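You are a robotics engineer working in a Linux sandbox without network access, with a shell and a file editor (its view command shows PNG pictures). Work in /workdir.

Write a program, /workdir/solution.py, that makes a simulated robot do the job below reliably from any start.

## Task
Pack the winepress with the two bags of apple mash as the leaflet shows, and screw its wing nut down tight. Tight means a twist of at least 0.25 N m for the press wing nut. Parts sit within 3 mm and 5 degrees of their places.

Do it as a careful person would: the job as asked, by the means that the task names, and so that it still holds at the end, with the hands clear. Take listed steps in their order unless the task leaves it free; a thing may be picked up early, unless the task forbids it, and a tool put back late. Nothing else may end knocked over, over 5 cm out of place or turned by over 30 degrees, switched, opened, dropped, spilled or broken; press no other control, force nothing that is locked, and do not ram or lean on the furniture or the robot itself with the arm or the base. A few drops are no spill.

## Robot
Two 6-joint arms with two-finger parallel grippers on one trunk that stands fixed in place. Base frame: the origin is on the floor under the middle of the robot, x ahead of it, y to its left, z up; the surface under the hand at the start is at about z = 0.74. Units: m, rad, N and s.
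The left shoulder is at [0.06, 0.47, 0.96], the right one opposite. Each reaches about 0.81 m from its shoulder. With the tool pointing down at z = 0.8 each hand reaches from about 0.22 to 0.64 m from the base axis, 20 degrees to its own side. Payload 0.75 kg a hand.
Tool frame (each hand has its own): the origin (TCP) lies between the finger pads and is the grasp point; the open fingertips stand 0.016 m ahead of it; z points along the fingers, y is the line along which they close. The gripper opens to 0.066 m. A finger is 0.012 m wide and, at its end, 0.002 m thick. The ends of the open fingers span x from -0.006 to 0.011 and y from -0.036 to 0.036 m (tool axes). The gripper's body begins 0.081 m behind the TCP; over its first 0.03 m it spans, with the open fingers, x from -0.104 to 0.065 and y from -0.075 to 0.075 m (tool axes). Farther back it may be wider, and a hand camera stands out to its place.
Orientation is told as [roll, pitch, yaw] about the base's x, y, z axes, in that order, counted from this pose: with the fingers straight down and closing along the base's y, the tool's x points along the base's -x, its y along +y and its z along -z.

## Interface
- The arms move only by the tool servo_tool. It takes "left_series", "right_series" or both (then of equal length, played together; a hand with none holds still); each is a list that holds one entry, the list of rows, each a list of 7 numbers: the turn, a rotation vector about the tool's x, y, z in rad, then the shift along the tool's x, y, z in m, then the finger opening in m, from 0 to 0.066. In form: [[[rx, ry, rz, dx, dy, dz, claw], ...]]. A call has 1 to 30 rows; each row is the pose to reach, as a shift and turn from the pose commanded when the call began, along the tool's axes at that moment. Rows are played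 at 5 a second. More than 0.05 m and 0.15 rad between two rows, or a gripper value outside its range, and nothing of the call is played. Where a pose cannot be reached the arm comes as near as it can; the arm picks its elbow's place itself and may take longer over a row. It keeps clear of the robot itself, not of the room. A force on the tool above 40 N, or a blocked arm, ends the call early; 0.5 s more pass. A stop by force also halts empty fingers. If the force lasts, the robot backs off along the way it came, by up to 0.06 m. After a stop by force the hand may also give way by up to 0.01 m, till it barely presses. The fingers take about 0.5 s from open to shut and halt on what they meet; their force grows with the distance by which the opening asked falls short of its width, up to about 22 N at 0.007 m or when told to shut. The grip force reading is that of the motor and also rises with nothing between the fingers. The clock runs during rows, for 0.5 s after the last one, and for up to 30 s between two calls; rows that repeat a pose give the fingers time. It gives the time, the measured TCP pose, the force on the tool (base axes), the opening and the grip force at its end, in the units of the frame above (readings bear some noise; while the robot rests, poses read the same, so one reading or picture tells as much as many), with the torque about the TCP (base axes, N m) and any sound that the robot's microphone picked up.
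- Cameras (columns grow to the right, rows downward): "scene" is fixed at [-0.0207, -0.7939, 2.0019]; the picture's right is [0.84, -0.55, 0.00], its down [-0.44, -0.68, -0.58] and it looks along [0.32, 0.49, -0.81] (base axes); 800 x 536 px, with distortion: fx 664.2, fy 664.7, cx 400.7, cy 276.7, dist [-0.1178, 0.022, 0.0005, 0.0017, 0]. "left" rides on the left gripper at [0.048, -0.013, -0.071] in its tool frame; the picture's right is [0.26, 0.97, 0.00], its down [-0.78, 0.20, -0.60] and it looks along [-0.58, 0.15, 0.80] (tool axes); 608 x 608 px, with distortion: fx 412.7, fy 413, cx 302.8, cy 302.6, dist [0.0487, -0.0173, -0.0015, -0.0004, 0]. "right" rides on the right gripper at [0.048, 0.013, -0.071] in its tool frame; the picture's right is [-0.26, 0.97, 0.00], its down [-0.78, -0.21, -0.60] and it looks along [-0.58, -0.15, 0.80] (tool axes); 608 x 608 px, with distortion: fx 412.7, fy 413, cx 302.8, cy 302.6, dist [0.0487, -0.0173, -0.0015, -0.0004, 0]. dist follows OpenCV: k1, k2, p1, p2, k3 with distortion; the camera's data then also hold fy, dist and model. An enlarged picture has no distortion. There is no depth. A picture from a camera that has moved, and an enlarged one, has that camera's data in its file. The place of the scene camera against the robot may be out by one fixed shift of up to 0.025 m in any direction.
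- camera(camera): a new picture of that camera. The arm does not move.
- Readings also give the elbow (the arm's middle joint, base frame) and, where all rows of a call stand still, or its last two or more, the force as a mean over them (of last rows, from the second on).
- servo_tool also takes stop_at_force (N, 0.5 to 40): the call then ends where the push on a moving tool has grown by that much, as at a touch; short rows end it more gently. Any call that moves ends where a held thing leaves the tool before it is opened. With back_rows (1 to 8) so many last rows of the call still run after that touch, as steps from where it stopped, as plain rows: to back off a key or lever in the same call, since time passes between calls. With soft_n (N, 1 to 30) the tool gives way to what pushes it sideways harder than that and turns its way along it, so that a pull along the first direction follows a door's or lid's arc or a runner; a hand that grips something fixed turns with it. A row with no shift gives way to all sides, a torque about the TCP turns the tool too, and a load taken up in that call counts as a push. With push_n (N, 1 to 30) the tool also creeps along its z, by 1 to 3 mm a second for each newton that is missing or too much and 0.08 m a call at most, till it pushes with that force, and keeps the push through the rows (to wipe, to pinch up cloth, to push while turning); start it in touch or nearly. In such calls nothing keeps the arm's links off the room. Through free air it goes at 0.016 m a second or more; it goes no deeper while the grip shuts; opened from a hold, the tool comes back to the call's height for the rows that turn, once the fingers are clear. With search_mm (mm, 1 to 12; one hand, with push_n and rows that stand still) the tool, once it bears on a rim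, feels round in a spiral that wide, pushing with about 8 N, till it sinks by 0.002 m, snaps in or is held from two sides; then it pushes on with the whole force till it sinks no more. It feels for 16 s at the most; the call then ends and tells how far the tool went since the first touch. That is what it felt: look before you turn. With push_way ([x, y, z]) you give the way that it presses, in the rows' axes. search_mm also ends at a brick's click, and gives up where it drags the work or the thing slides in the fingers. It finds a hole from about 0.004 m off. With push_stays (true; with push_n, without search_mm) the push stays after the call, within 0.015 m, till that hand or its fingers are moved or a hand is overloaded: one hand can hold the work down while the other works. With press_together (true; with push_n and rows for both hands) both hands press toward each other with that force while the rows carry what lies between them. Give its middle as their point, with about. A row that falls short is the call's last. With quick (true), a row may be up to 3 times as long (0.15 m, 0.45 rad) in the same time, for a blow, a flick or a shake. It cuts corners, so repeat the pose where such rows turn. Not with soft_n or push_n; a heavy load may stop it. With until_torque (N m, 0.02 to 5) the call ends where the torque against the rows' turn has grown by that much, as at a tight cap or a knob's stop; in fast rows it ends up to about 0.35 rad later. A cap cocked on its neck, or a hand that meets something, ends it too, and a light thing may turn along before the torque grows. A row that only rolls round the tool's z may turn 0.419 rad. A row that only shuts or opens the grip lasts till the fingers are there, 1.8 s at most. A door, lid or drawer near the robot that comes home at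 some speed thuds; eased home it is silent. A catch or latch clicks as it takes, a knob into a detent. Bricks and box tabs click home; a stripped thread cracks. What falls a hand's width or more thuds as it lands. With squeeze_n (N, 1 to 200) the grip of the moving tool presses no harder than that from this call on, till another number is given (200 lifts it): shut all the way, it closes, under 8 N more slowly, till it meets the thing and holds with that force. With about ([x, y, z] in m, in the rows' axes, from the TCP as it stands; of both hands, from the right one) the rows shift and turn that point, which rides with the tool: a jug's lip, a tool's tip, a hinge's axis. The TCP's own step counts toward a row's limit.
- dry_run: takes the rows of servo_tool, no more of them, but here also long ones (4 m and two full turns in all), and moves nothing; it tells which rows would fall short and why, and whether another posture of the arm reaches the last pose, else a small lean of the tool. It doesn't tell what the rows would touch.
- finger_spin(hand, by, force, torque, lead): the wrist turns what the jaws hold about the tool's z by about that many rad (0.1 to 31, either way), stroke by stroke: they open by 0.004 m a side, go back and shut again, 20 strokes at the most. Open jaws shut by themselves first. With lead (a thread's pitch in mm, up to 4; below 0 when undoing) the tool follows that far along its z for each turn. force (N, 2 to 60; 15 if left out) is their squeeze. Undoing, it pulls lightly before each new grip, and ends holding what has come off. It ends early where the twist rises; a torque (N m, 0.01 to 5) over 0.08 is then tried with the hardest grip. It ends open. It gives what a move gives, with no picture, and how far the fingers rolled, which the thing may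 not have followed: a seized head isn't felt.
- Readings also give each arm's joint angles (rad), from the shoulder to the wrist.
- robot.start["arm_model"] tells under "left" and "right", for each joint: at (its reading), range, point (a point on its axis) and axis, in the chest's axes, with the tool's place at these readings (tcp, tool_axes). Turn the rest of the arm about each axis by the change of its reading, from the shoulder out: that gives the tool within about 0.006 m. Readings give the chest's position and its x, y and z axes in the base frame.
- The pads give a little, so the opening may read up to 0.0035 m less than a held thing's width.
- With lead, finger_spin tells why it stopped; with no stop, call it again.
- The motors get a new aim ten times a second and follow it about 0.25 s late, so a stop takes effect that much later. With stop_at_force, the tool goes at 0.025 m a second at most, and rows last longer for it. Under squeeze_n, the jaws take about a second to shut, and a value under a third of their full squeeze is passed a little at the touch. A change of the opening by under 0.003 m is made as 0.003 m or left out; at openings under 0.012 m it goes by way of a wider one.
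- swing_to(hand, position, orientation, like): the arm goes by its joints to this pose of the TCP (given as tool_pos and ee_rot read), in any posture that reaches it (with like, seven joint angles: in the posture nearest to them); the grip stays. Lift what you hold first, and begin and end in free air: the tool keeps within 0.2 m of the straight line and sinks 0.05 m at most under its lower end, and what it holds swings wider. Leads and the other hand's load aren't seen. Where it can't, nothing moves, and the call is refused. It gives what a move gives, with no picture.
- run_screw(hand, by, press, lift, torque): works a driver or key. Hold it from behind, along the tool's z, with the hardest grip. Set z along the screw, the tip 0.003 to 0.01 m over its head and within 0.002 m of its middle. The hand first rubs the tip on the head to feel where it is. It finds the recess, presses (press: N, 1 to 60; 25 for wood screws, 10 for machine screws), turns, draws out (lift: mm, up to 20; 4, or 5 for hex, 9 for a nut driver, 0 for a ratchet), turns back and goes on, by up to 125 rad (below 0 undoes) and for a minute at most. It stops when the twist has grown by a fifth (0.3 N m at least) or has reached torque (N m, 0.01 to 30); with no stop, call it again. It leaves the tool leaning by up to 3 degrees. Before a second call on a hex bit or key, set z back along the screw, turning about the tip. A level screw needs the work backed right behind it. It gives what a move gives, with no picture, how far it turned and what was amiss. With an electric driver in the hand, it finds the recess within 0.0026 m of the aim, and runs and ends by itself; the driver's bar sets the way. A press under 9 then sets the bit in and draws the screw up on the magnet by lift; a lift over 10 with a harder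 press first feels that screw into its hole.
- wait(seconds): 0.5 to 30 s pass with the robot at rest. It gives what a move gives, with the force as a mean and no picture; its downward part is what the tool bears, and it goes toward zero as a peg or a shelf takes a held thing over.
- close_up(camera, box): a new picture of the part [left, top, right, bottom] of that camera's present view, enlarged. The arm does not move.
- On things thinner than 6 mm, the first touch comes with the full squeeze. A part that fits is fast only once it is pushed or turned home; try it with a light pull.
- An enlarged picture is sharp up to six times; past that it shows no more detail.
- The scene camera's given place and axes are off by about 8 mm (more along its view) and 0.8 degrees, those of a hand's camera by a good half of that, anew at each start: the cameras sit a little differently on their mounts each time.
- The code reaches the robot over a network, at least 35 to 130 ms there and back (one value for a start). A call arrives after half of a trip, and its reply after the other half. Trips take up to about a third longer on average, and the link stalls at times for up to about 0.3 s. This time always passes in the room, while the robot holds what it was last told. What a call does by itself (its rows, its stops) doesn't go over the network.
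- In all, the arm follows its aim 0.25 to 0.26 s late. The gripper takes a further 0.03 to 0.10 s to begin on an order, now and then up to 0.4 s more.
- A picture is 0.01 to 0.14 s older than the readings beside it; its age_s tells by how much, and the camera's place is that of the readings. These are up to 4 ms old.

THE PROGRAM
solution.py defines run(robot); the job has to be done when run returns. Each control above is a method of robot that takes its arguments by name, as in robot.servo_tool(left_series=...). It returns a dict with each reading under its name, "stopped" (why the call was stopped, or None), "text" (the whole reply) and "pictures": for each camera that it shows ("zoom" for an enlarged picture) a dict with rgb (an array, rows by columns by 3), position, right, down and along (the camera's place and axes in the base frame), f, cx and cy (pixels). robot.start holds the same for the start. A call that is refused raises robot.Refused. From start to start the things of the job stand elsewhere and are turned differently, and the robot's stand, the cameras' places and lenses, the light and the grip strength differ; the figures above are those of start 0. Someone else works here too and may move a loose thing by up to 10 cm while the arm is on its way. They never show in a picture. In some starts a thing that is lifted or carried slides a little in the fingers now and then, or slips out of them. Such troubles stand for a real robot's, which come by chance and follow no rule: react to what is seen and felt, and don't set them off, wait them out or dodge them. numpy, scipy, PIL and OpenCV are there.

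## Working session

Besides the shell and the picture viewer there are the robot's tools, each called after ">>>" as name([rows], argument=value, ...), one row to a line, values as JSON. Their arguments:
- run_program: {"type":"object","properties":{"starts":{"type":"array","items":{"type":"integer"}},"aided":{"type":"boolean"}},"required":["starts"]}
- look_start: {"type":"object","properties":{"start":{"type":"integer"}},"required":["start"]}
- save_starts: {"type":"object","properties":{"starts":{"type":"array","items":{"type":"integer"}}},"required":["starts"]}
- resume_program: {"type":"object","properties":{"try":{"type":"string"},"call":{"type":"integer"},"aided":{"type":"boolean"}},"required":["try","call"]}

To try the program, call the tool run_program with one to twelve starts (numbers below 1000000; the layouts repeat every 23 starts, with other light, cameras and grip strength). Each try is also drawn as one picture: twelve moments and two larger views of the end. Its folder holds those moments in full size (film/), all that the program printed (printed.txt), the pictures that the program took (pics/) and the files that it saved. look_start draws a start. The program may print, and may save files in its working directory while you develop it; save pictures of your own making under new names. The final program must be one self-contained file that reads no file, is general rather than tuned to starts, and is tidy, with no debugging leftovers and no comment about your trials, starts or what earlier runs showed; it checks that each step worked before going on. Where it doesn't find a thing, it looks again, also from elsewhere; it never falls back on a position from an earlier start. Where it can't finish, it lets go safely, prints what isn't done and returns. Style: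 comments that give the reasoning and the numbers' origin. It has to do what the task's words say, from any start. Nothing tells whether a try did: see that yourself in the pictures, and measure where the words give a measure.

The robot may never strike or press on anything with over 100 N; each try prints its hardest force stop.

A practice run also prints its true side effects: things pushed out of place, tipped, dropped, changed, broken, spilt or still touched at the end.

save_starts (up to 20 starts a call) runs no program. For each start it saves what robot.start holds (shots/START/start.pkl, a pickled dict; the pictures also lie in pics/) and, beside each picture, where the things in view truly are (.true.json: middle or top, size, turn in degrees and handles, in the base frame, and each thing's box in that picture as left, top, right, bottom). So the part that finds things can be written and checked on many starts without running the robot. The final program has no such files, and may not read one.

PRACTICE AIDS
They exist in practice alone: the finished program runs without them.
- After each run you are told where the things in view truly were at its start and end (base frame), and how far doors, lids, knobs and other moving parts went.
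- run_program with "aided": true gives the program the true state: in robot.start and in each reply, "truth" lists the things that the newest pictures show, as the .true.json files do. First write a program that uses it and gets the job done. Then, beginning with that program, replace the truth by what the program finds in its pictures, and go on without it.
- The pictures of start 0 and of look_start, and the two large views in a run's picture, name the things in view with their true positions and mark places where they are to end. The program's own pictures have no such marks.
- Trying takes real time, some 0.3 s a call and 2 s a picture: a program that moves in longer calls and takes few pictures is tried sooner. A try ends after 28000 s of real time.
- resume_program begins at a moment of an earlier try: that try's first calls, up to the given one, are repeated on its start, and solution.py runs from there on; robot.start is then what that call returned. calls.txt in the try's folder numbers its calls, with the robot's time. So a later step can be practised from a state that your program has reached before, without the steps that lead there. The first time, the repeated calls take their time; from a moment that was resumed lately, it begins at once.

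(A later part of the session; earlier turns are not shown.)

```bash
cd /workdir && cat src/45_search.py src/75_crank.py
```

```text
# ---------------------------------------------------------------- finding things anew

class Evidence:
    """What one view says for and against a thing of each colour standing within `area`
    (x0, x1, y0, y1). What the robot hides, or a known body accounts for, says nothing."""

    def __init__(self, view, known, area):
        self.view, self.top, self.area = view, area, area + np.array([0.02, -0.05, 0.05, -0.05])
        origin = view.camera.pose[:3, 3]
        away = min(norm(view.on_level(view.centre, TABLE) - origin), 2 * (origin[2] - TABLE))
        self.stride = max(int(round(2 * MM * view.focal / away)), 1)
        self.cell = self.stride * away / view.focal
        self.like = np.dstack([shrunk(layer, self.stride) for layer in np.dsplit(colour_chances(view.rgb), 2)]) @ ALIKE
        self.account_for(known)

    def account_for(self, known):
        view, size = self.view, self.like.shape[:2]
        rays = view.rays(cell_middles(size, self.stride).reshape(-1, 2))
        depth, body, _, colour, _ = (x.reshape(*size, -1) for x in trace(known + view.hiders, view.camera.pose[:3, 3], rays))
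        self.rays, self.depth = rays, np.where(body >= len(known), 0, depth).ravel()
        plain = np.where(colour == PAPER, 1 - self.like[..., GREEN, None], np.take_along_axis(self.like, colour, 2))
        plain = np.where(body >= len(known), 1, np.minimum(1.3 * plain, 1) * (body >= 0))[..., 0]
        self.open = 1 - ndimage.maximum_filter(plain, 3).astype(np.float32)
        ends = (view.camera.pose[:3, 3] + rays.reshape(*size, 3) * depth)[..., :2]
        self.on_top = ((ends > self.top[::2]) & (ends < self.top[1::2])).all(-1)

    def matches(self, shape, period=2 * np.pi, tries=20):
        """The best few (score, pose) for a shape that stands upright on the table."""
        view, area, colours = self.view, self.area, np.unique(shape.colour)
        coarse = max(int(round(shape.radius / 30 / self.cell)), 1)
        stride, radius = coarse * self.stride, shape.radius / (coarse * self.cell)
        # Inside the outline the right colour counts 1, the bare table -1 and any other thing -0.4;
        # just outside it the table counts 1 and the thing's main colour -1.
        green, own = self.like[..., GREEN], self.like[..., shape.colour[0]]
        layers = [1.4 * self.like[..., c] - 0.6 * green - 0.4 for c in colours] + [green - own]
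        layers = shrunk(np.dstack(layers) * self.open[..., None], coarse)
        spots = view.on_level(cell_middles(layers.shape[:2], stride), TABLE + shape.middle[2])
        within = ((spots[..., :2] > area[::2]) & (spots[..., :2] < area[1::2])).all(-1)
        crowd = cv2.GaussianBlur(shrunk(self.like[..., colours].max(-1) * self.open, coarse) * within, (0, 0), 0.25 * radius)
        peaks = (crowd == ndimage.maximum_filter(crowd, int(0.6 * radius) | 1)) & (crowd > 0.1) & within
        found = []
        for spot in spots[peaks][np.argsort(-crowd[peaks])[:tries]]:
            yaws = np.arange(0, period, 15 * DEG)
            for reach in (0.7 * radius, 0.15 * radius):
                options = [self.slide(shape, pose(spot, about(2, yaw)) @ pose(-shape.middle), layers, stride, int(reach) + 1)
                           + (yaw,) for yaw in yaws]
                score, spot, yaw = max(options, key=lambda option: option[0])
                yaws = yaw + np.linspace(-10, 10, 5) * DEG
            if ((spot[:2] > area[::2]) & (spot[:2] < area[1::2])).all():
                found.append((score, pose(spot, about(2, yaw)) @ pose(-shape.middle)))
        return sorted(found, key=lambda match: -match[0])

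    def slide(self, shape, at, layers, stride, reach):
        """Draw the shape at a pose and slide the drawing over the picture: best score and place."""
        view, centre = self.view, apply(at, shape.middle)
        outline = view.project(apply(at, shape.corners)) / stride
        low, high = np.floor(outline.min(0)).astype(int) - 3, np.ceil(outline.max(0)).astype(int) + 3
        if (high - low).max() > 200:
            return -1.0, centre
        grid = cell_middles((high - low)[::-1], stride) + low * stride
        depth, piece, _ = shape.cast(apply(inv(at), view.camera.pose[:3, 3]), view.rays(grid.reshape(-1, 2)) @ at[:3, :3])
        labels = np.where(depth < np.inf, shape.colour[piece], -1).reshape(grid.shape[:2])
        inside = labels >= 0
        rim = ndimage.binary_dilation(inside, iterations=3) & ~inside
        drawing = np.dstack([0.6 * (labels == c) / max(inside.sum(), 1) for c in np.unique(shape.colour)]
                            + [0.4 * rim / max(rim.sum(), 1)])
        window = cv2.warpAffine(layers, np.c_[np.eye(2), reach - low], tuple(map(int, high - low + 2 * reach)),
                                flags=cv2.INTER_NEAREST)
        _, score, _, best = cv2.minMaxLoc(cv2.matchTemplate(window, drawing.astype(np.float32), cv2.TM_CCORR))
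        return score, view.on_level(view.project(centre) + (np.array(best) - reach) * stride, centre[2])

    def stray(self, shape):
        """Per cell: how much it has of the shape's colours, and how much of that nothing known
        accounts for. Beyond the table there may be any colour."""
        own = self.like[..., np.unique(shape.colour)].max(-1)
        return own, own * self.open * self.on_top

    def leads(self, shape):
        """Spots on the table where the most of a shape's colours is unaccounted for."""
        spots = self.view.on_level(cell_middles(self.open.shape, self.stride), TABLE + shape.half.min())
        within = ((spots[..., :2] > self.area[::2] - (0.015, 0)) & (spots[..., :2] < self.area[1::2])).all(-1)
        radius = shape.radius / self.cell
        crowd = cv2.GaussianBlur(self.stray(shape)[1] * within, (0, 0), 0.4 * radius)
        peaks = (crowd == ndimage.maximum_filter(crowd, int(2 * radius) | 1)) & (crowd > 0.08)
        return list(spots[peaks][np.argsort(-crowd[peaks])[:3]])

    def cover(self, shape, points):
        """For clouds [pose, point, xyz] of a shape: the area that each covers of its stray colours,
        less what it covers of other colours."""
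        view, (own, stray) = self.view, self.stray(shape)
        coarse = max(int(round(shape.radius / 9 / self.cell)), 1)
        gain = shrunk(stray - (1 - own), coarse)
        seen = (points - view.camera.pose[:3, 3].astype(np.float32)) @ view.camera.pose[:3, :3].astype(np.float32)
        u, v = np.moveaxis(view.flatten(seen) / (self.stride * coarse), -1, 0)
        shown = (u >= 0) & (u < gain.shape[1]) & (v >= 0) & (v < gain.shape[0])
        u, v = u * shown, v * shown
        shown &= norm(seen) < self.depth[(v * coarse).astype(int) * own.shape[1] + (u * coarse).astype(int)] + 3 * MM
        cells = np.sort(np.where(shown, v.astype(int) * gain.shape[1] + u.astype(int), -1), 1)
        return (gain.ravel()[cells] * (np.diff(cells, prepend=-1) > 0)).sum(1) * (coarse * self.cell) ** 2


@lru_cache
def hull_faces(shape):
    """The faces that a shape can lie on: their outward normals, distances from its middle and shares of the area."""
    hull = ConvexHull(shape.corners - shape.middle)
    first, face = np.unique(hull.equations.round(4) + 0.0, axis=0, return_index=True, return_inverse=True)[1:]
    sizes = np.bincount(face.ravel(), norm(np.cross(*np.diff(hull.points[hull.simplices], axis=1).swapaxes(0, 1))))
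    return hull.equations[first, :3], -hull.equations[first, 3], sizes / sizes.sum()


def tipping(down):
    """The least rotations that make these directions point down."""
    return Rotation.from_quat(np.concatenate([np.cross(down, -UP) + (1e-9, 0, 0), 1 - down[..., 2:]], -1))


def settled(shape, at):
    """A pose that is nearly that of lying on the table, made exactly so."""
    normals, heights, shares = hull_faces(shape)
    face = (np.log(shares) + 50 * normals @ -at[2, :3]).argmax()
    if normals[face] @ -at[2, :3] < np.cos(20 * DEG) or apply(at, shape.corners)[:, 2].min() > TABLE + 12 * MM:
        return at
    rot = tipping(at[:3, :3] @ normals[face]).as_matrix() @ at[:3, :3]
    return pose((*apply(at, shape.middle)[:2], TABLE + heights[face]), rot) @ pose(-shape.middle)


def tumbled(shape, evidences, spot, chance):
    """Poses near a spot, in any attitude, at which a shape covers its stray colours in all the views.
    Thousands are tried at random, most of them lying on a face of the shape's hull, and the best
    are improved by ever smaller random steps."""
    cloud, (normals, depths, shares), seeds = shape.cloud(shape.radius / 9) - shape.middle, hull_faces(shape), []
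    faces = chance.choice(len(shares), (len(evidences), 3000), p=shares)
    for evidence, heights in zip(evidences, depths[faces]):
        origin, rays = evidence.view.camera.pose[:3, 3], evidence.rays
        near = norm(origin + rays * evidence.depth[:, None] - spot) < 0.17
        odds = evidence.stray(shape)[1].ravel().astype(float) ** 3 * near + 1e-9
        cells = chance.choice(len(rays), len(heights), p=odds / odds.sum())
        seeds.append(origin + rays[cells] * (evidence.depth[cells] - heights / np.maximum(-rays[cells, 2], 0.3))[:, None])
    middles = np.vstack(seeds) + chance.normal(0, 0.2 * shape.radius, (faces.size, 3)) * (1, 1, 0)
    level = tipping(unit(normals[faces.ravel()] + chance.normal(0, 0.6, middles.shape) * (chance.random((faces.size, 1)) < 0.3)))

    def rated(middles, rots):
        points = carry(pose(middles, rots.as_matrix()), cloud)
        sunk = np.maximum(TABLE - points[..., 2].min(1), 0)[:, None] * UP
        return sum(e.cover(shape, points + sunk[:, None].astype(np.float32)) for e in evidences), middles + sunk, rots

    scores, middles, rots = rated(middles, Rotation.from_rotvec(chance.uniform(0, 2 * np.pi, (len(middles), 1)) * UP) * level)
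    best = np.argsort(-scores)[:40]
    for size in np.geomspace(0.5, 0.06, 16):
        parents = np.repeat(best, 24)
        steps = chance.normal(0, size, (len(parents), 6)) * chance.random((len(parents), 1))
        steps[::24] = 0
        scores, middles, rots = rated(middles[parents] + 0.4 * shape.radius * steps[:, :3], Rotation.from_rotvec(steps[:, 3:]) * rots[parents])
        best = scores.reshape(-1, 24).argmax(1) + np.arange(0, len(parents), 24)
    best, found = best[np.argsort(-scores[best])], []
    for at in pose(middles[best], rots[best].as_matrix()) @ pose(-shape.middle):
        if all(offset(shape, at, other) > 0.4 * shape.radius for other in found):
            found.append(at)
    return found[:8]


def shrunk(image, stride):
    rows, columns = (n // stride for n in image.shape[:2])
    return cv2.resize(image[:rows * stride, :columns * stride], (columns, rows), interpolation=cv2.INTER_AREA)


def cell_middles(size, stride):
    return (np.dstack(np.indices(size)[::-1]) + 0.5) * stride - 0.5


def table_area(view):
    """The rectangle (x0, x1, y0, y1) that the green top covers."""
    green = ndimage.binary_opening(shrunk(colour_chances(view.rgb)[..., GREEN], 4) > 0.7, iterations=3)
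    patches, _ = ndimage.label(green)
    sizes = np.bincount(patches.ravel())
    spots = view.on_level(cell_middles(green.shape, 4)[green & (sizes[patches] > 0.03 * green.sum())], TABLE)
    return np.percentile(spots[:, :2], (0.1, 99.9), axis=0).T.ravel()


# ---------------------------------------------------------------- screwing the nut down

WING = 24.9 * MM                    # height of the wings' axis above the nut's underside
LEVER = 42 * MM                     # where the finger pushes a wing: just inside its knob
PITCH = 1.8 * MM                    # of the spindle's thread
SEAT = TABLE + 206 * MM             # top of the upper blocks
STROKE_END = 60 * DEG               # a stroke runs from 60 degrees before the near side to 120 after it
TIGHT = 0.40                        # N m: well over the 0.25 asked, and short of dragging the blocks round


class Crank:
    """Turns the nut by pushing a wing round with the shut fingertips, half a turn at a stroke and
    always on the side towards the arm. The press is too far off for a hand to stand upright over
    it, but this way the hand may lean. `way` is 1 to screw down and -1 to undo; angles count from
    the far side of the spindle and fall as the finger goes on."""

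    def __init__(self, bench, nut, way):
        self.bench, self.nut, self.way, self.height = bench, nut, way, nut.pose[2, 3]
        self.axis, offers = bench.press.pose[:3, 3] * (1, 1, 0), []
        for arm in bench.arms:
            self.heading = np.arctan2(*(self.axis - arm.base[:3, 3])[1::-1])
            for lean in np.arange(0, 53, 4):
                for roll in np.arange(0, 360, 45):
                    self.rot = about(2, self.heading) @ about(1, -lean * DEG) @ DOWN @ about(2, roll * DEG)
                    tools = self.tools(STROKE_END + np.arange(-1, 16) * 15 * DEG)
                    tools = np.vstack([tools, backed(tools[::-1], 50 * MM)])
                    cost = strain(arm, tools[:, None])[0] + (lean / 30) ** 2 + abs(arm.joints(tools)[0, 5]) / 10
                    if cost < np.inf and carry(tools, arm.palm.corners)[..., 2].min() > self.height + 20 * MM:
                        offers.append((cost, arm, self.rot, self.heading))
        if not offers:
            raise Trouble("no hand reaches round the wing nut")
        _, self.arm, self.rot, self.heading = min(offers, key=lambda offer: offer[0])
        self.idle = []              # (angle, twist read) while the nut runs freely: the arm's own friction

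    def wing(self, angles):
        """The direction of a wing at these angles, and the way back along its path."""
        axes = about(2, self.heading + self.way * np.asarray(angles))
        return axes[..., 0], self.way * axes[..., 1]

    def tools(self, angles):
        """The tool's poses that touch a wing at these angles from behind, 12 mm from the tip.
        There the wing's axis and the fingers' are 12 mm apart."""
        out = self.wing(angles)[0]
        touch = self.axis + LEVER * out + (self.height + WING) * UP - self.way * 12 * MM * unit(np.cross(self.rot[:, 2], out))
        return pose(touch - self.rot @ (PAD[0], 0, 2 * MM), self.rot)

    def see_nut(self, angles):
        """Find the nut's height and turn, from above both ends of the stroke."""
        bench, arm, nut, views = self.bench, self.arm, self.nut, []
        for angle in angles:
            bench.travel(arm, arm.joints(backed(self.tools(STROKE_END + angle), 70 * MM)))
            views += bench.views_of_press(arm, nut)
        results = []
        for yaw in np.arange(9) * 20 * DEG:
            nut.expect(flat(*self.axis[:2], self.height, yaw), spread_of(0.5, 3, 0.5, 10))
            results.append((np.prod(support(fit(views, [nut], (10, 4, 1.5)), nut)), nut.pose))
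        nut.expect(max(results, key=lambda result: result[0])[1])
        self.height = nut.pose[2, 3]
        if support(fit(views, [nut], (1.5,)), nut)[1] < 0.55:
            bench.lose(nut)
            raise Trouble("the wing nut is not seen on the spindle")

    def begin(self):
        self.bench.park(self.arm.twin)
        self.arm.opening = 0
        self.see_nut((0, np.pi))
        self.engage()

    def finish(self):
        self.disengage()
        self.see_nut((np.pi, 0))

    def engage(self):
        """Come down well behind the wing that is next."""
        arm, wing = self.arm, self.way * (yaw_of(self.nut.pose) - self.heading)
        self.angle = STROKE_END + (wing - STROKE_END - 10 * DEG) % np.pi + 45 * DEG
        arm.slide_to(backed(self.tools(self.angle), 50 * MM), 0.5)
        arm.slide_to(self.tools(self.angle), 0.25, free=False)
        self.advance(30 * DEG)

    def disengage(self):
        self.arm.slide_to(self.tools(self.angle + 25 * DEG), 0.15, free=False)
        self.arm.slide_to(backed(self.arm.tool(self.arm.goal), 50 * MM), 0.4)

    def advance(self, by, force=0.0, **options):
        """Move the finger on from where it is, with `force` on top. Returns how far it went."""
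        arm, before = self.arm, self.angle
        path = arm.joints(self.tools(np.linspace(before, before - by, int(by / (8 * DEG)) + 2)[1:]))
        arm.follow(path - force * jacobian(path[-1]).T @ self.wing(before - by)[1] / STIFFNESS, 0.2, free=False, **options)
        angles = before + np.arange(-by / DEG - 20, 20, 0.25) * DEG
        self.angle = angles[norm((self.tools(angles) - arm.tool())[:, :3, 3]).argmin()]
        return before - self.angle

    def push(self, by, force=0.0, **options):
        """Push the wing on, beginning a new stroke if need be. Returns how far it went, and the twist read."""
        if self.angle < STROKE_END + 5 * DEG:
            self.disengage()
            self.engage()
        went = self.advance(min(by, self.angle - STROKE_END + 5 * DEG), force, **options)
        self.height = max(self.height - self.way * PITCH * went / (2 * np.pi), SEAT)
        self.nut.expect(flat(*self.axis[:2], self.height, self.heading + self.way * self.angle))
        return went, LEVER * self.arm.force @ self.wing(self.angle)[1]

    def edge_on(self):
        """Go on in steps so short that the arm can't strip the thread, pushing harder by degrees
        where the nut holds back. Yields how far each went, and the twist less the arm's friction."""
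        force = 0.0
        for _ in range(240):
            went, twist = self.push(6 * DEG, force)
            nearby = [idle for angle, idle in self.idle if abs(angle - self.angle) < 25 * DEG]
            yield went, twist - np.clip(np.median(nearby or [0.2]), 0.1, 0.3)
            force = force + 1.5 if went < 3.5 * DEG else max(force - 1.5 * (went > 6 * DEG), 0)
            if force > 30:
                raise Trouble("the finger is stuck at the wing nut")
        raise Trouble("the wing nut does not come tight")

    def screw_down(self):
        self.begin()
        # Till the last turn the steps are long, with a stop in case the pile is higher than it should be.
        while self.height > SEAT + 1.2 * PITCH:
            _, twist = self.push(40 * DEG, stop_at_force=15)
            self.idle.append((self.angle, twist))
        twist = next(twist for went, twist in self.edge_on() if twist > TIGHT and went < 6 * DEG)
        self.finish()
        if self.height > SEAT + 3 * MM:
            raise Trouble("the wing nut is held up above the blocks")
        return twist

    def undo(self, height):
        self.begin()
        loose = max(self.height, SEAT) + PITCH / 6
        next(step for step in self.edge_on() if self.height > loose)
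        while self.height < height:
            self.push(40 * DEG, stop_at_force=15)
        self.finish()
```

```bash
cd /workdir && cat src/40_fit.py src/77_shove.py
```

```text
# ---------------------------------------------------------------- fitting models to pictures

class Node:
    """A pose that pictures can correct. `guess` and `spread` (three shifts in m, three turns in rad)
    say what is known beforehand; without a spread it is held fixed. The spread counts in the
    room's axes, or in `frame` where one is given."""

    def __init__(self, at, spread=None):
        self.expect(at, spread)

    def expect(self, at, spread=None, frame=None):
        self.pose, self.guess, self.spread = at.copy(), at.copy(), spread
        if spread is not None:
            local = inv(pose(at[:3, 3]) if frame is None else frame) @ at
            self.root = np.kron(np.eye(2), local[:3, :3])
            self.root[:3, 3:] = np.cross(local[:3, 3], local[:3, :3].T).T
            self.root /= np.array(spread)[:, None]


class Body(Node):
    """A shape at a pose. `rough` is how far the real surface departs from the model; a body
    without it only hides what lies behind it."""

    def __init__(self, shape, at, spread=None, rough=None):
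        super().__init__(at, spread)
        self.shape, self.rough = shape, rough


def offset(shape, a, b):
    """The farthest that any corner of a shape at one pose is from where another would have it."""
    return norm(apply(a, shape.corners) - apply(b, shape.corners)).max()


def trace(bodies, origin, rays):
    """What each ray meets first: distance, body (-1: the table or the room), piece, colour, normal."""
    with np.errstate(divide="ignore"):
        depth = np.where(rays[:, 2] < -0.02, (TABLE - origin[2]) / rays[:, 2], 9.0)
    body, piece = np.full(len(rays), -1), np.zeros(len(rays), int)
    colour, normal = np.where(depth < 9, GREEN, OTHER), np.tile(UP, (len(rays), 1))
    for index, b in enumerate(bodies):
        to = apply(b.pose, b.shape.middle) - origin
        near = np.flatnonzero((rays @ to) ** 2 > to @ to - b.shape.radius ** 2)
        if len(near):
            d, p, n = b.shape.cast(apply(inv(b.pose), origin), rays[near] @ b.pose[:3, :3])
            hit = d < depth[near]
            near = near[hit]
            depth[near], body[near], piece[near] = d[hit], index, p[hit]
            colour[near], normal[near] = b.shape.colour[p[hit]], n[hit] @ b.pose[:3, :3].T
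    return depth, body, piece, colour, normal


class Lines:
    """Short search lines across the edges of the bodies that one view should show, each with
    the best few places at which the picture has such an edge."""

    def __init__(self, view, bodies, reach, spacing=7.0):
        self.view, self.bodies, self.reach = view, bodies, reach
        found = [self.sample(i, b, spacing) for i, b in enumerate(bodies) if b.rough]
        self.body, self.edge, self.share, self.point, self.pixel, self.normal, self.range, piece = (
            np.concatenate(column) for column in zip(*found))
        origin = view.camera.pose[:3, 3]
        a, b = (trace(bodies, origin, view.rays(self.pixel + side * self.normal)) for side in (-1.2, 1.2))
        # An edge shows if its own piece lies on one side of it, nothing hides the other side, and the two
        # sides differ in colour, slope or distance. A bag has only its outline, even where a face is edge-on.
        slack = 1.5 * MM + 6 * self.range / view.focal
        for s in (a, b):
            s[0][:] = np.where((s[1] == self.body) & (s[3] == CLOTH), self.range, s[0])
        own = [(s[1] == self.body) & (s[2] == piece) & (abs(s[0] - self.range) < 2 * slack) for s in (a, b)]
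        free = np.minimum(a[0], b[0]) > self.range - slack
        differ = (a[3] != b[3]) | ((a[4] * b[4]).sum(1) < 0.85) | (abs(a[0] - b[0]) > 2 * slack)
        folds = (a[3] == CLOTH) & (b[3] == CLOTH)
        keep = (own[0] | own[1]) & free & differ & ~folds
        for name in ("body", "edge", "share", "point", "pixel", "normal", "range"):
            setattr(self, name, getattr(self, name)[keep])
        self.colours = np.c_[a[3], b[3]][keep]
        rough = np.array([body.rough or 0 for body in bodies])
        self.noise = np.hypot(0.6, rough[self.body] * view.focal / self.range)
        self.offset, self.score = self.search(int(reach))

    def sample(self, index, body, spacing):
        shape, view = body.shape, self.view
        to_camera = inv(view.camera.pose) @ body.pose
        eye = inv(to_camera)[:3, 3]
        front = (shape.planes[:, :3] @ eye > shape.planes[:, 3])[shape.sides]
        crease = np.prod(shape.planes[shape.sides, :3], axis=1).sum(1) < 0.85
        ends = apply(to_camera, shape.corners)[shape.edges]
        edge = np.flatnonzero(((front[:, 0] != front[:, 1]) | (front.all(1) & crease))
                              & (ends[:, :, 2].min(1) > 0.02))
        span = np.diff(view.flatten(ends[edge]), axis=1)[:, 0]
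        count = np.minimum(np.floor(norm(span) / spacing + 0.7), 150).astype(int)
        which = np.repeat(np.arange(len(edge)), count)
        share = (np.arange(len(which)) - (np.cumsum(count) - count)[which] + 0.5) / count[which]
        edge, tips = edge[which], shape.corners[shape.edges[edge[which]]]
        point = tips[:, 0] + share[:, None] * (tips[:, 1] - tips[:, 0])
        seen = apply(to_camera, point)
        pixel = view.flatten(seen)
        columns = (np.full(len(edge), index), edge, share, point, pixel,
                   unit(span[which, ::-1] * (1, -1)), norm(seen), shape.owner[edge])
        return [column[view.inside(pixel, 5)] for column in columns]

    def search(self, reach, keep=4):
        if not len(self.pixel):
            return np.zeros((0, keep)), np.zeros((0, keep))
        along = np.arange(-reach - 4, reach + 5)
        grid = (self.pixel[:, None] + along[:, None] * self.normal[:, None]).astype(np.float32)
        aside = (1.5 * self.normal[:, None, ::-1] * (1, -1)).astype(np.float32)
        rgb = sum(cv2.remap(self.view.rgb, grid + k * aside, None, cv2.INTER_LINEAR,
                            borderMode=cv2.BORDER_REPLICATE) for k in (-1, 0, 1)) / 3
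        chance = colour_chances(rgb) @ ALIKE ** 2
        rows = np.arange(len(rgb))
        a, b = (chance[rows, :, self.colours[:, k]] for k in (0, 1))
        # Behind a body there may be anything, so the table's side need only differ from the body.
        loose = np.isin(self.colours, (GREEN, OTHER))
        a, b = (np.where(loose[:, k, None], np.maximum(x, 0.5 * (1 - y)), x)
                for k, x, y in ((0, a, b), (1, b, a)))
        before, after = (ndimage.uniform_filter1d(x, 2, axis=1) for x in (a, b))
        fits = np.sqrt(np.maximum(before[:, 2:-6] * after[:, 7:-1], 0))
        slope = norm(rgb[:, 2:] - rgb[:, :-2])
        left, mid, right = slope[:, 2:-4], slope[:, 3:-3], slope[:, 4:-2]
        contrast = mid / (rgb[:, 4:-4].mean(2) + 40)
        score = contrast ** 2 / (contrast ** 2 + 0.15 ** 2) * (fits + 0.02)
        score *= (mid >= left) & (mid > right)
        score *= np.where(self.colours[:, :1] == self.colours[:, 1:], 0.5, 1.0)
        offset = along[4:-4] + 0.5 * (right - left) / np.maximum(2 * mid - left - right, 1e-6)
        best = np.argsort(-score, axis=1)[:, :keep]
        return offset[rows[:, None], best], score[rows[:, None], best]

    def measure(self, blur):
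        """Per line: the miss in pixels, its weight, and its slopes against camera and body."""
        view = self.view
        frames = np.array([inv(view.camera.pose) @ b.pose for b in self.bodies])[self.body]
        seen = np.einsum("nij,nj->ni", frames[:, :3, :3], self.point) + frames[:, :3, 3]
        now = ((view.flatten(seen) - self.pixel) * self.normal).sum(1)
        width = np.hypot(blur, 1.5 * self.noise)
        miss = self.offset - now[:, None]
        chance = self.score * np.exp(-0.5 * (miss / width[:, None]) ** 2)
        total = chance.sum(1)
        self.match = total / (total + 0.08)
        self.miss = (chance * miss).sum(1) / (total + 1e-12)
        pull = np.c_[self.normal, -(self.normal * seen[:, :2]).sum(1) / seen[:, 2]] * view.focal / seen[:, 2:]
        in_body = np.einsum("ni,nij->nj", pull, frames[:, :3, :3])
        # Neighbouring lines share their errors, so about six of them count as one.
        weight = self.match / (6 * (self.noise ** 2 + 0.25 * blur ** 2))
        return (self.miss, weight, np.c_[-pull, np.cross(pull, seen)],
                np.c_[in_body, np.cross(self.point, in_body)])


def fit(views, bodies, reaches=(12, 5)):
    """Correct the free cameras and bodies together so that the models' edges lie on the pictures'.
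    Each round searches `reach` mm to both sides and narrows its choice step by step."""
    nodes = [n for n in dict.fromkeys([v.camera for v in views] + bodies) if n.spread is not None]
    slot = {n: slice(6 * k, 6 * k + 6) for k, n in enumerate(nodes)}
    for reach in reaches:
        every = [Lines(v, bodies + v.hiders, max(reach * v.gain, 3)) for v in views]
        for share in np.geomspace(1 / 2, 1 / 8, 6):
            hessian, gradient = np.zeros((6 * len(nodes),) * 2), np.zeros(6 * len(nodes))
            for lines in every:
                miss, weight, by_camera, by_body = lines.measure(max(share * lines.reach, 0.6))
                slopes = np.zeros((len(miss), 6 * len(nodes)))
                if lines.view.camera in slot:
                    slopes[:, slot[lines.view.camera]] = by_camera
                for index, body in enumerate(lines.bodies):
                    if body in slot:
                        slopes[lines.body == index, slot[body]] = by_body[lines.body == index]
                hessian += slopes.T @ (slopes * weight[:, None])
                gradient += slopes.T @ (weight * miss)
            for n in nodes:
                n.information = hessian[slot[n], slot[n]].copy()
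                hessian[slot[n], slot[n]] += n.root.T @ n.root
                gradient[slot[n]] += n.root.T @ n.root @ step_of(inv(n.pose) @ n.guess)
            cov = np.linalg.inv(hessian) if nodes else None
            for n in nodes:
                n.pose, n.cov = n.pose @ step(cov[slot[n]] @ gradient), cov[slot[n], slot[n]]
    for lines in every:
        lines.measure(max(0.4 * lines.view.gain, 0.8))
    return every


def support(every, *bodies):
    """How many lines should show these bodies, and the share of them that found their edge."""
    match = np.concatenate([lines.match[np.isin(lines.body, [k for k, b in enumerate(lines.bodies) if b in bodies])]
                            for lines in every])
    return len(match), (match > 0.5).mean() if len(match) else 0.0


def align(view, bodies, angle, roll):
    """Turn the camera by up to `angle` (and `roll` about its axis) to where the colours of the
    picture best match those of the bodies: a start for fit() that needs no nearby edges."""
    stride = 6
    grid = view.grid(stride)
    small = cv2.blur(view.rgb, (3, 3))[::stride, ::stride]
    chance = colour_chances(small) @ ALIKE
    hidden = trace(view.hiders, view.camera.pose[:3, 3], view.rays(grid.reshape(-1, 2)))[1] >= 0
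    chance[hidden.reshape(small.shape[:2])] = 0.4
    chance = np.pad(cv2.GaussianBlur(chance, (0, 0), 0.7), ((1, 1), (1, 1), (0, 0)), constant_values=0.4)
    for scale in (1.0, 0.3):
        rays = view.rays(grid.reshape(-1, 2))
        _, body, _, colour, _ = trace(bodies, view.camera.pose[:3, 3], rays)
        near = ndimage.binary_dilation((body >= 0).reshape(small.shape[:2]), iterations=2).ravel()
        use = np.flatnonzero(near & (colour != OTHER))
        if not len(use):
            return
        use = use[::1 + len(use) // 1200]
        local = (rays[use] @ view.camera.pose[:3, :3]).astype(np.float32)
        tilts = np.linspace(-1, 1, 13) * angle * scale
        turns = np.stack(np.meshgrid(tilts, tilts, np.linspace(-1, 1, 5) * roll * scale), -1).reshape(-1, 3)
        cell = view.flatten(local @ Rotation.from_rotvec(turns).as_matrix().astype(np.float32)) / stride
        u, v = (np.clip(cell[..., k] + 1.5, 0, chance.shape[1 - k] - 1).astype(int) for k in (0, 1))
        best = chance[v, u, colour[use]].mean(1).argmax()
        view.camera.pose = view.camera.pose @ pose(rot=turn(turns[best]))


# ---------------------------------------------------------------- where no grasp gets hold of a part

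FORK = 20 * MM                      # the fingertips push side by side, this far apart
# A bag on its side is 2 mm too long for the fingers. Like a book on a shelf, it tips up when fingertips
# press on its top near one end and drag that briskly over the edge below: this path, as (forward, up).
TOPPLE = np.array([(0, 8), (0, 0), (88, -18)]) * MM
PRESSURE = 13                       # N: with less the fingertips skid over the cloth


class Shove:
    """Stands a fallen bag up, or slides a part to where there is more room for the hand."""

    def __init__(self, bench, thing):
        self.bench, self.thing, offers = bench, thing, []
        lean, side, flip = (v.ravel() * DEG for v in np.meshgrid(range(-60, 61, 12), range(-48, 49, 12), (0, 180)))
        rots = about(0, side) @ about(1, -lean) @ DOWN @ about(2, flip)
        edges = np.array([(-1.3, 0, 14), (8.7, 0, 14)]) * MM @ np.swapaxes(rots, 1, 2)      # of the fingertips
        for cost, frame, path, travel in self.strokes():
            # A push is made with the foremost edge. Toppling takes the lowest, and fingers that lean out of the bag's way.
            way, fit_for = ((-1, 0, 0), (lean <= 0) & (abs(side) < 30 * DEG)) if path is TOPPLE else ((1, 0, 0), lean > -30 * DEG)
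            hands = pose(-edges[np.arange(len(rots)), (edges @ way).argmax(1)], rots)[fit_for]
            tools = np.array([frame @ shifted(hands, (forward, 0, up)) for forward, up in path])
            tools = np.array([backed(tools[0], LOOK), *tools, backed(tools[-1], 40 * MM)])
            for arm in bench.arms:
                costs = cost + strain(arm, tools) + leaning(tools[0], 70 * DEG) + 3 * abs(side[fit_for])
                if path is TOPPLE:              # the fingertips bite best on a stroke away from the shoulder
                    costs -= 1.5 * frame[:3, 0] @ unit(thing.middle - arm.base[:3, 3])
                offers += [(costs[n], arm, tools[:, n], frame[:3, 0] * travel) for n in np.flatnonzero(costs < np.inf)]
        self.offer = cheapest(offers, self.surcharge, tries=900)[1]

    def strokes(self):
        """(cost, frame at the first touch with x forward, path, how far the part goes)"""
        bench, thing, chance = self.bench, self.thing, self.bench.chance
        points, others = apply(thing.pose, thing.shape.cloud(6 * MM)), bench.bodies([thing])
        floor, options = points[:, 2].min(), []
        for heading in np.arange(24) * 15 * DEG:
            for height in (5 * MM, 10 * MM, 16 * MM):
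                for travel in (0.03, 0.06):
                    frame = flat(*thing.middle[:2], floor + height, heading) @ flat(y=chance.normal(0, thing.shape.radius / 6))
                    local = apply(inv(frame), points)
                    met = local[(abs(local[:, 1]) < FORK / 2 + 4 * MM) & (local[:, 2] > -MM), 0]
                    if len(met):
                        options.append((6 + 2 * chance.random(), frame @ flat(met.min()), [(-8 * MM, 0), (travel, 0)], travel))
        if thing.kind is BAGS and abs(thing.pose[2, 2]) < 0.3 and floor < TABLE + 8 * MM:
            for side in (1, -1):
                frame = flat(*thing.middle[:2], TABLE + 44 * MM, np.arctan2(*side * thing.pose[1::-1, 2]))
                options.append((0, frame @ flat(22 * MM), TOPPLE, 0.04))
        for cost, frame, path, travel in options:
            swept = (points[::5] + np.linspace(0, travel, 5)[:, None, None] * frame[:3, 0] + 2 * MM * UP).astype(np.float32)
            gaps, edge = gaps_to(swept, others, 0.06), swept[..., 0].min(1) - bench.area[0]
            remote = np.hypot(swept.mean(1)[:, 0] - 0.38, np.maximum(abs(swept.mean(1)[:, 1]) - 0.25, 0))     # from easy reach
            if gaps.min() > min(gaps[0] - MM, 3 * MM) and edge[-1] > min(edge[0], 0.02) and remote[-1] < max(remote[0], 0.22):
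                yield cost + 50 * (0.06 - gaps[-1]) + 10 * remote[-1], frame, path, travel

    def surcharge(self, arm, tools, _):
        room, q = self.bench.room(arm, [self.thing]), arm.joints(tools)
        gap = room.clearance(between(q[:2], 0.05), FORK, between_fingers=[self.thing], far=6 * MM).min()
        return tightness(gap if gap < 0 else min(gap, room.clearance(between(q[1:], 0.05), FORK, far=6 * MM).min()))

    def carry_out(self):
        bench, thing, (arm, tools, travel) = self.bench, self.thing, self.offer
        bench.park(arm.twin)
        arm.opening, own, views = FORK, inv(thing.pose), []
        bench.travel(arm, arm.joints(tools[0]))
        for tool in (backed(tools[1], 30 * MM), tools[1]):
            views.append(bench.look(arm, thing.middle))
            bench.locate(thing, views, 5)
            # The stroke follows the part as it is seen now, but keeps level.
            change = thing.pose @ own
            change = flat(*thing.middle[:2], 0, yaw_of(change)) @ flat(*-apply(inv(change), thing.middle)[:2])
            arm.slide_to(change @ tool, within=1.5 * MM)
        path = arm.joints(change @ tools[2:-1])
        if len(path) == 1:
            arm.follow(path, 0.12, free=False, stop_at_force=25)
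        else:
            for q, pace in zip(path, (0.08, 9)):
                arm.follow([q - PRESSURE * jacobian(q)[2] / STIFFNESS], pace, free=False)
        arm.slide_to(change @ tools[-1])
        thing.expect(shifted(thing.pose, travel))
        bench.lose(thing)
```

```bash
cd /workdir && cat src/65_plan.py
```

```text
# ---------------------------------------------------------------- choosing grasps

LOOK = 70 * MM                      # the hand looks at a part from this far back along its fingers
LIFT = 18 * MM
ROOMY, NARROW = 14 * MM, 5 * MM     # how much wider than a part the fingers open, with and without room


def backed(tools, by):
    return tools @ flat(z=-by)


def strain(arm, tools, reserve=0.0):
    """What it costs the arm to take up all of these poses [pose, grasp]: nothing well inside its
    range, more with a nearly straight elbow or wrist, where friction tells most, and inf beyond."""
    q = arm.joints(np.array(tools))
    cost = (np.maximum(1.1 - q[..., 2], 0) / 0.4) ** 2 + (np.maximum(0.6 - q[..., 4], 0) / 0.35) ** 2
    cost += (np.maximum(0.8 - q[..., 2], 0) / 0.12) ** 2
    cost += (np.maximum(abs(q[..., 5]) - 2.6, 0) / 0.3) ** 2 + (np.maximum(q[..., 4] - 1.8, 0) / 0.3) ** 2
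    steady = abs(np.diff(q, axis=0)).max(-1).max(0) < 1.5
    return np.where(reachable(q, reserve).all(0) & steady, cost.max(0), np.inf)


def tightness(gap):
    return np.inf if gap < 0 else 4 * max(1 - gap / (5 * MM), 0) ** 2 + 6 * (gap < SNUG)


def lift_of(kind):
    return LIFT + (24 * MM if kind is PINS else 0)      # a pin's prongs have to leave their holes


def leaning(tools, most):
    """What it costs that the hand leans: the part pivots sooner, and a camera that gets down to the
    level of the fingertips sees little. It stands 30 degrees off the fingers, towards the tool's x."""
    lean, sight = (np.arccos(np.clip(-tools[..., 2, :3] @ way, -1, 1)) for way in (UP, (-0.5, 0, 0.87)))
    return np.where(lean < most, 0.7 * (lean / (40 * DEG)) ** 2 + (np.maximum(sight - 55 * DEG, 0) / (18 * DEG)) ** 2, np.inf)


def pick_strain(arm, kind, tools):
    return strain(arm, [backed(tools, LOOK), tools, shifted(tools, lift_of(kind) * UP)]) + leaning(tools, 90 * DEG)


def rest_cost(arm, kind, attitude):
    """What it costs to set a part down so with each grasp; the hand's body has to stay clear of the table."""
    tools = pose(rot=attitude) @ kind.grasps
    clear = carry(tools, arm.palm.corners)[..., 2].min(1) > (kind.shape.corners @ attitude[2]).min() + 12 * MM
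    return np.where(clear, leaning(tools, 70 * DEG), np.inf)


def place_strain(arm, place, turned_by, grasps, reserve=0.0):
    tools = [place.target(turned_by, out, up) @ grasps for out, up in (*place.kind.way, (0, 0))]
    twists = (15 * DEG, 30 * DEG, 45 * DEG) if place.kind is NUTS else ()       # to start its thread
    tools += [place.target(turned_by - twist) @ grasps for twist in twists]
    return strain(arm, tools + [backed(tools[-1], LOOK)], reserve) + leaning(tools[0], (62 + 12 * reserve) * DEG)


def reach_gap(room, kind, at, grasp, opening):
    """The least gap as open fingers go to or come from a part at this pose."""
    q = room.arm.joints(np.array([backed(at @ grasp, by) for by in (0, 0.012, 0.03, 0.05, LOOK)]))
    return room.clearance(q, min(opening, WIDE_OPEN), between_fingers=[Body(kind.shape, at)], far=6 * MM).min()


def place_gap(room, place, turned_by, grasp, width):
    kind = place.kind
    tools = np.array([place.target(turned_by, out, up) @ grasp for out, up in (*kind.way, (0, 0))])
    gap = room.clearance(between(room.arm.joints(tools), 0.04), width, far=6 * MM).min()
    return gap if gap < -2 * MM else min(gap, reach_gap(room, kind, place.target(turned_by), grasp, width + NARROW))


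def cheapest(offers, surcharge, tries=150):
    """The (cost, offer) with the least sum of its known cost and a surcharge that is slow to work out."""
    best = np.inf, None
    for cost, *offer in sorted(offers, key=lambda o: o[0])[:tries]:
        if cost >= best[0]:
            break
        best = min(best, (cost + surcharge(*offer), offer), key=lambda b: b[0])
    return best


class Planner:
    """Weighs the ways of bringing one of some things to one of some places."""

    def __init__(self, bench, things, places, doubt=0):
        """`doubt` scatters the grasps' costs, so that one that has failed is not chosen again and again."""
        self.bench, self.things, self.places, self.kind = bench, things, places, places[0].kind
        self.costs = self.kind.costs + doubt * bench.chance.random(len(self.kind.costs))
        self.place_cost, self.pick_cost = lru_cache(None)(self.place_cost), lru_cache(None)(self.pick_cost)
        # For each arm and grasp that can serve a place: (cost, arm, grasp's number, place, turn).
        self.endings, self.meant = [], None
        for arm in bench.arms:
            for place in places:
                for turned_by in place.turns:
                    costs = self.costs + place_strain(arm, place, turned_by, self.kind.grasps)
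                    self.endings += [(costs[k], arm, k, place, turned_by) for k in np.flatnonzero((costs < np.inf) & self.kind.true)]

    def place_cost(self, arm, k, place, turned_by):
        room = self.bench.room(arm, [t for t in self.things if t.place is place or t is arm.load])
        return tightness(place_gap(room, place, turned_by, self.kind.grasps[k], self.kind.widths[k]))

    def pick_cost(self, arm, k, thing):
        room, kind = self.bench.room(arm, [thing]), self.kind
        return tightness(reach_gap(room, kind, thing.pose, kind.grasps[k], kind.widths[k] + NARROW + 2 * MM))

    def pick(self, limit):
        """(arm, grasp's number, thing): for one move if that costs less than the limit, else for the first of two,
        between which the part is set down nearer to the press or changes hands. The part and its
        place are chosen so that the next part can still reach the other place."""
        kind = self.kind
        strains = {(arm, thing): np.where(kind.usual | (not thing.upright), pick_strain(arm, kind, thing.pose @ kind.grasps), np.inf)
                   for arm in self.bench.arms for thing in self.things}

        def surcharge(arm, k, thing, place, turned_by):
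            cost = self.place_cost(arm, k, place, turned_by)
            return cost if cost == np.inf else cost + self.pick_cost(arm, k, thing)

        taken = {thing.place for thing in self.things}
        moves = {(thing, place): cheapest([(cost + 0.5 * strains[arm, thing][k], arm, k, thing, place, turned_by)
                                           for cost, arm, k, to, turned_by in self.endings if to is place], surcharge, tries=250)
                 for thing in self.things for place in self.places if thing.place is place or place not in taken and not thing.place}
        cheap = {pair: cost for pair, (cost, _) in moves.items() if cost < limit}
        if cheap:
            pair = min(cheap, key=lambda pair: 1.1 * cheap[pair] + min([20] + [cheap[p] for p in cheap if not {*p} & {*pair}]))
            self.meant = pair[1]
            return moves[pair][1][:3]
        resting = np.min([rest_cost(self.bench.arms[0], kind, attitude) + index // 2 * 2 for index, (attitude, _) in enumerate(kind.rests)], 0)
        offers = [(self.costs[k] + min(resting[k], 8) + 0.5 * costs[k], arm, k, thing)
                  for (arm, thing), costs in strains.items() for k in np.flatnonzero(costs < np.inf)]
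        return cheapest(offers, self.pick_cost, tries=600)[1]

    def place(self, arm):
        """(place, turn) for the part as it now lies in the hand, or None."""
        grasp, room = inv(arm.grip), self.bench.room(arm, [arm.load])
        taken = {thing.place for thing in self.things if thing is not arm.load}
        offers = [(place_strain(arm, place, turned_by, grasp[None], 0.6)[0] + 5 * (place is not self.meant), place, turned_by)
                  for place in self.places if place not in taken for turned_by in place.turns]
        return cheapest(offers, lambda place, turned_by: tightness(place_gap(room, place, turned_by, grasp, arm.width) + 2 * MM))[1]

    def free_spots(self, arm, attitude, fall):
        """Poses on the table, with their costs, at which this hand can set its load down in that way."""
        kind, area, berth = self.kind, self.bench.area, (25 if self.kind is PINS else 10) * MM
        x, y, yaw = (v.ravel() for v in np.meshgrid(np.arange(area[0] + 0.04, 0.66, 0.02), np.arange(-0.45, 0.45, 0.02),
                                                    np.arange(24) * 15 * DEG))
        # Where the fingertips reach lower than the part, it is let go that much above the table.
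        tips = np.vstack([apply(tip.pose, tip.shape.corners) for tip in arm.fingers(inv(arm.grip), FINGER_TIPS, width=arm.width + ROOMY)])
        foot = np.r_[(attitude @ kind.shape.middle)[:2], min((kind.shape.corners @ attitude[2]).min(), (tips @ attitude[2]).min() - 3 * MM)]
        poses = pose(np.c_[x, y, np.full(x.size, TABLE)], about(2, yaw)) @ pose(-foot, attitude)
        costs = pick_strain(arm, kind, poses @ inv(arm.grip))
        costs += 2 * norm(poses[:, :2, 3] - arm.load.pose[:2, 3]) + 3 * norm(poses[:, :2, 3] - self.bench.press.pose[:2, 3])
        poses, costs = poses[costs < np.inf], costs[costs < np.inf]
        for points in (kind.shape.cloud(30 * MM)[::4], kind.shape.cloud(14 * MM)):
            spread = carry(poses, np.vstack([points, apply(fall, points)]))
            free = (spread[..., 0].min(1) > area[0] + 0.02) & (gaps_to(spread, self.bench.bodies([arm.load]), berth + MM) > berth)
            poses, costs = poses[free], costs[free]
        # There has to be room above too: under the dish a part would fit, but not the hand.
        roomy = norm(carry(poses @ fall, kind.shape.middle[None])[:, 0, :2] - self.bench.press.pose[:2, 3]) > 0.12 + berth
        return poses[roomy], costs[roomy]

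    def stopover(self, arm, attitude, fall):
        """A free spot where the held part can be set down and taken up again for its place. Failing
        that, the one most easily reached, from where it can be moved on once more; or None."""
        kind, room, (poses, down) = self.kind, self.bench.room(arm), self.free_spots(arm, attitude, fall)
        landed = poses @ fall

        @lru_cache(None)
        def set_down(n):
            return tightness(reach_gap(room, kind, poses[n], inv(arm.grip), arm.width + ROOMY))

        def surcharge(n, taker, k):
            if set_down(n) == np.inf:
                return np.inf
            opening = kind.widths[k] + ROOMY
            return set_down(n) + tightness(reach_gap(self.bench.room(taker, [arm.load]), kind, landed[n], kind.grasps[k], opening))

        onward, served = [], 0
        for cost, taker, k, place, turned_by in sorted(self.endings, key=lambda ending: ending[0]):
            if served == 20 or not len(poses) or landed[0, 2, 2] > 0.9 and not kind.usual[k]:
                continue
            costs = cost + down + pick_strain(taker, kind, landed @ kind.grasps[k])
            if (costs < np.inf).any() and self.place_cost(taker, k, place, turned_by) < np.inf:
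                costs += self.place_cost(taker, k, place, turned_by)
                onward += [(costs[n], n, taker, k) for n in np.argsort(costs)[:120:4] if costs[n] < np.inf]
                served += 1
        nearer = [(down[n], n) for n in np.argsort(down)[::7]]
        offer = cheapest(onward, surcharge, tries=400)[1] or cheapest(nearer, set_down, tries=400)[1]
        return offer and poses[offer[0]]

    def meeting(self, giver):
        """(pose in mid-air, grasp's number) for the other hand to take the part over, or None.
        Best is a grasp with which it can go on to a place; else one with which it can stand it up."""
        kind, taker, chance = self.kind, giver.twin, np.random.default_rng(0)
        spots = chance.uniform((0.24, -0.12, TABLE + 0.16), (0.5, 0.12, TABLE + 0.5), (12000, 3))
        given = pose(spots, Rotation.from_quat(chance.normal(size=(len(spots), 4))).as_matrix())
        giving = strain(giver, [given, backed(given, LOOK)]) + 5 * (spots[:, 2] - TABLE)
        given, giving = given[giving < np.inf], giving[giving < np.inf]
        poses, onward = given @ giver.grip, np.where(kind.usual & kind.true, kind.costs + 12, np.inf)
        for cost, arm, k, place, turned_by in sorted(self.endings, key=lambda ending: ending[0])[:300]:
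            if arm is taker and kind.usual[k]:
                onward[k] = min(onward[k], cost + self.place_cost(arm, k, place, turned_by))
        onward += leaning(kind.grasps, 90 * DEG)

        def surcharge(n, k):
            cost = 0
            for arm, grasp, width, other, tool in ((taker, kind.grasps[k], kind.widths[k], giver, given[n]),
                                                   (giver, inv(giver.grip), giver.width, taker, poses[n] @ kind.grasps[k])):
                hand = other.bodies(other.joints(tool), kind.widths[k] if other is taker else None)
                room = Room(arm, self.bench.bodies([giver.load]) + hand, self.bench.area)
                cost += 2 * tightness(reach_gap(room, kind, poses[n], grasp, width + NARROW + 2 * MM) - MM)
            return cost

        offers = []
        for k in np.flatnonzero(onward < np.inf):
            taken = poses @ kind.grasps[k]
            costs = onward[k] + giving + strain(taker, [backed(taken, LOOK), taken])
            offers += [(costs[n], n, k) for n in np.argsort(costs)[:9:4] if costs[n] < np.inf]
        offer = cheapest(offers, surcharge, tries=600)[1]
        return offer and (poses[offer[0]], offer[1])
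```

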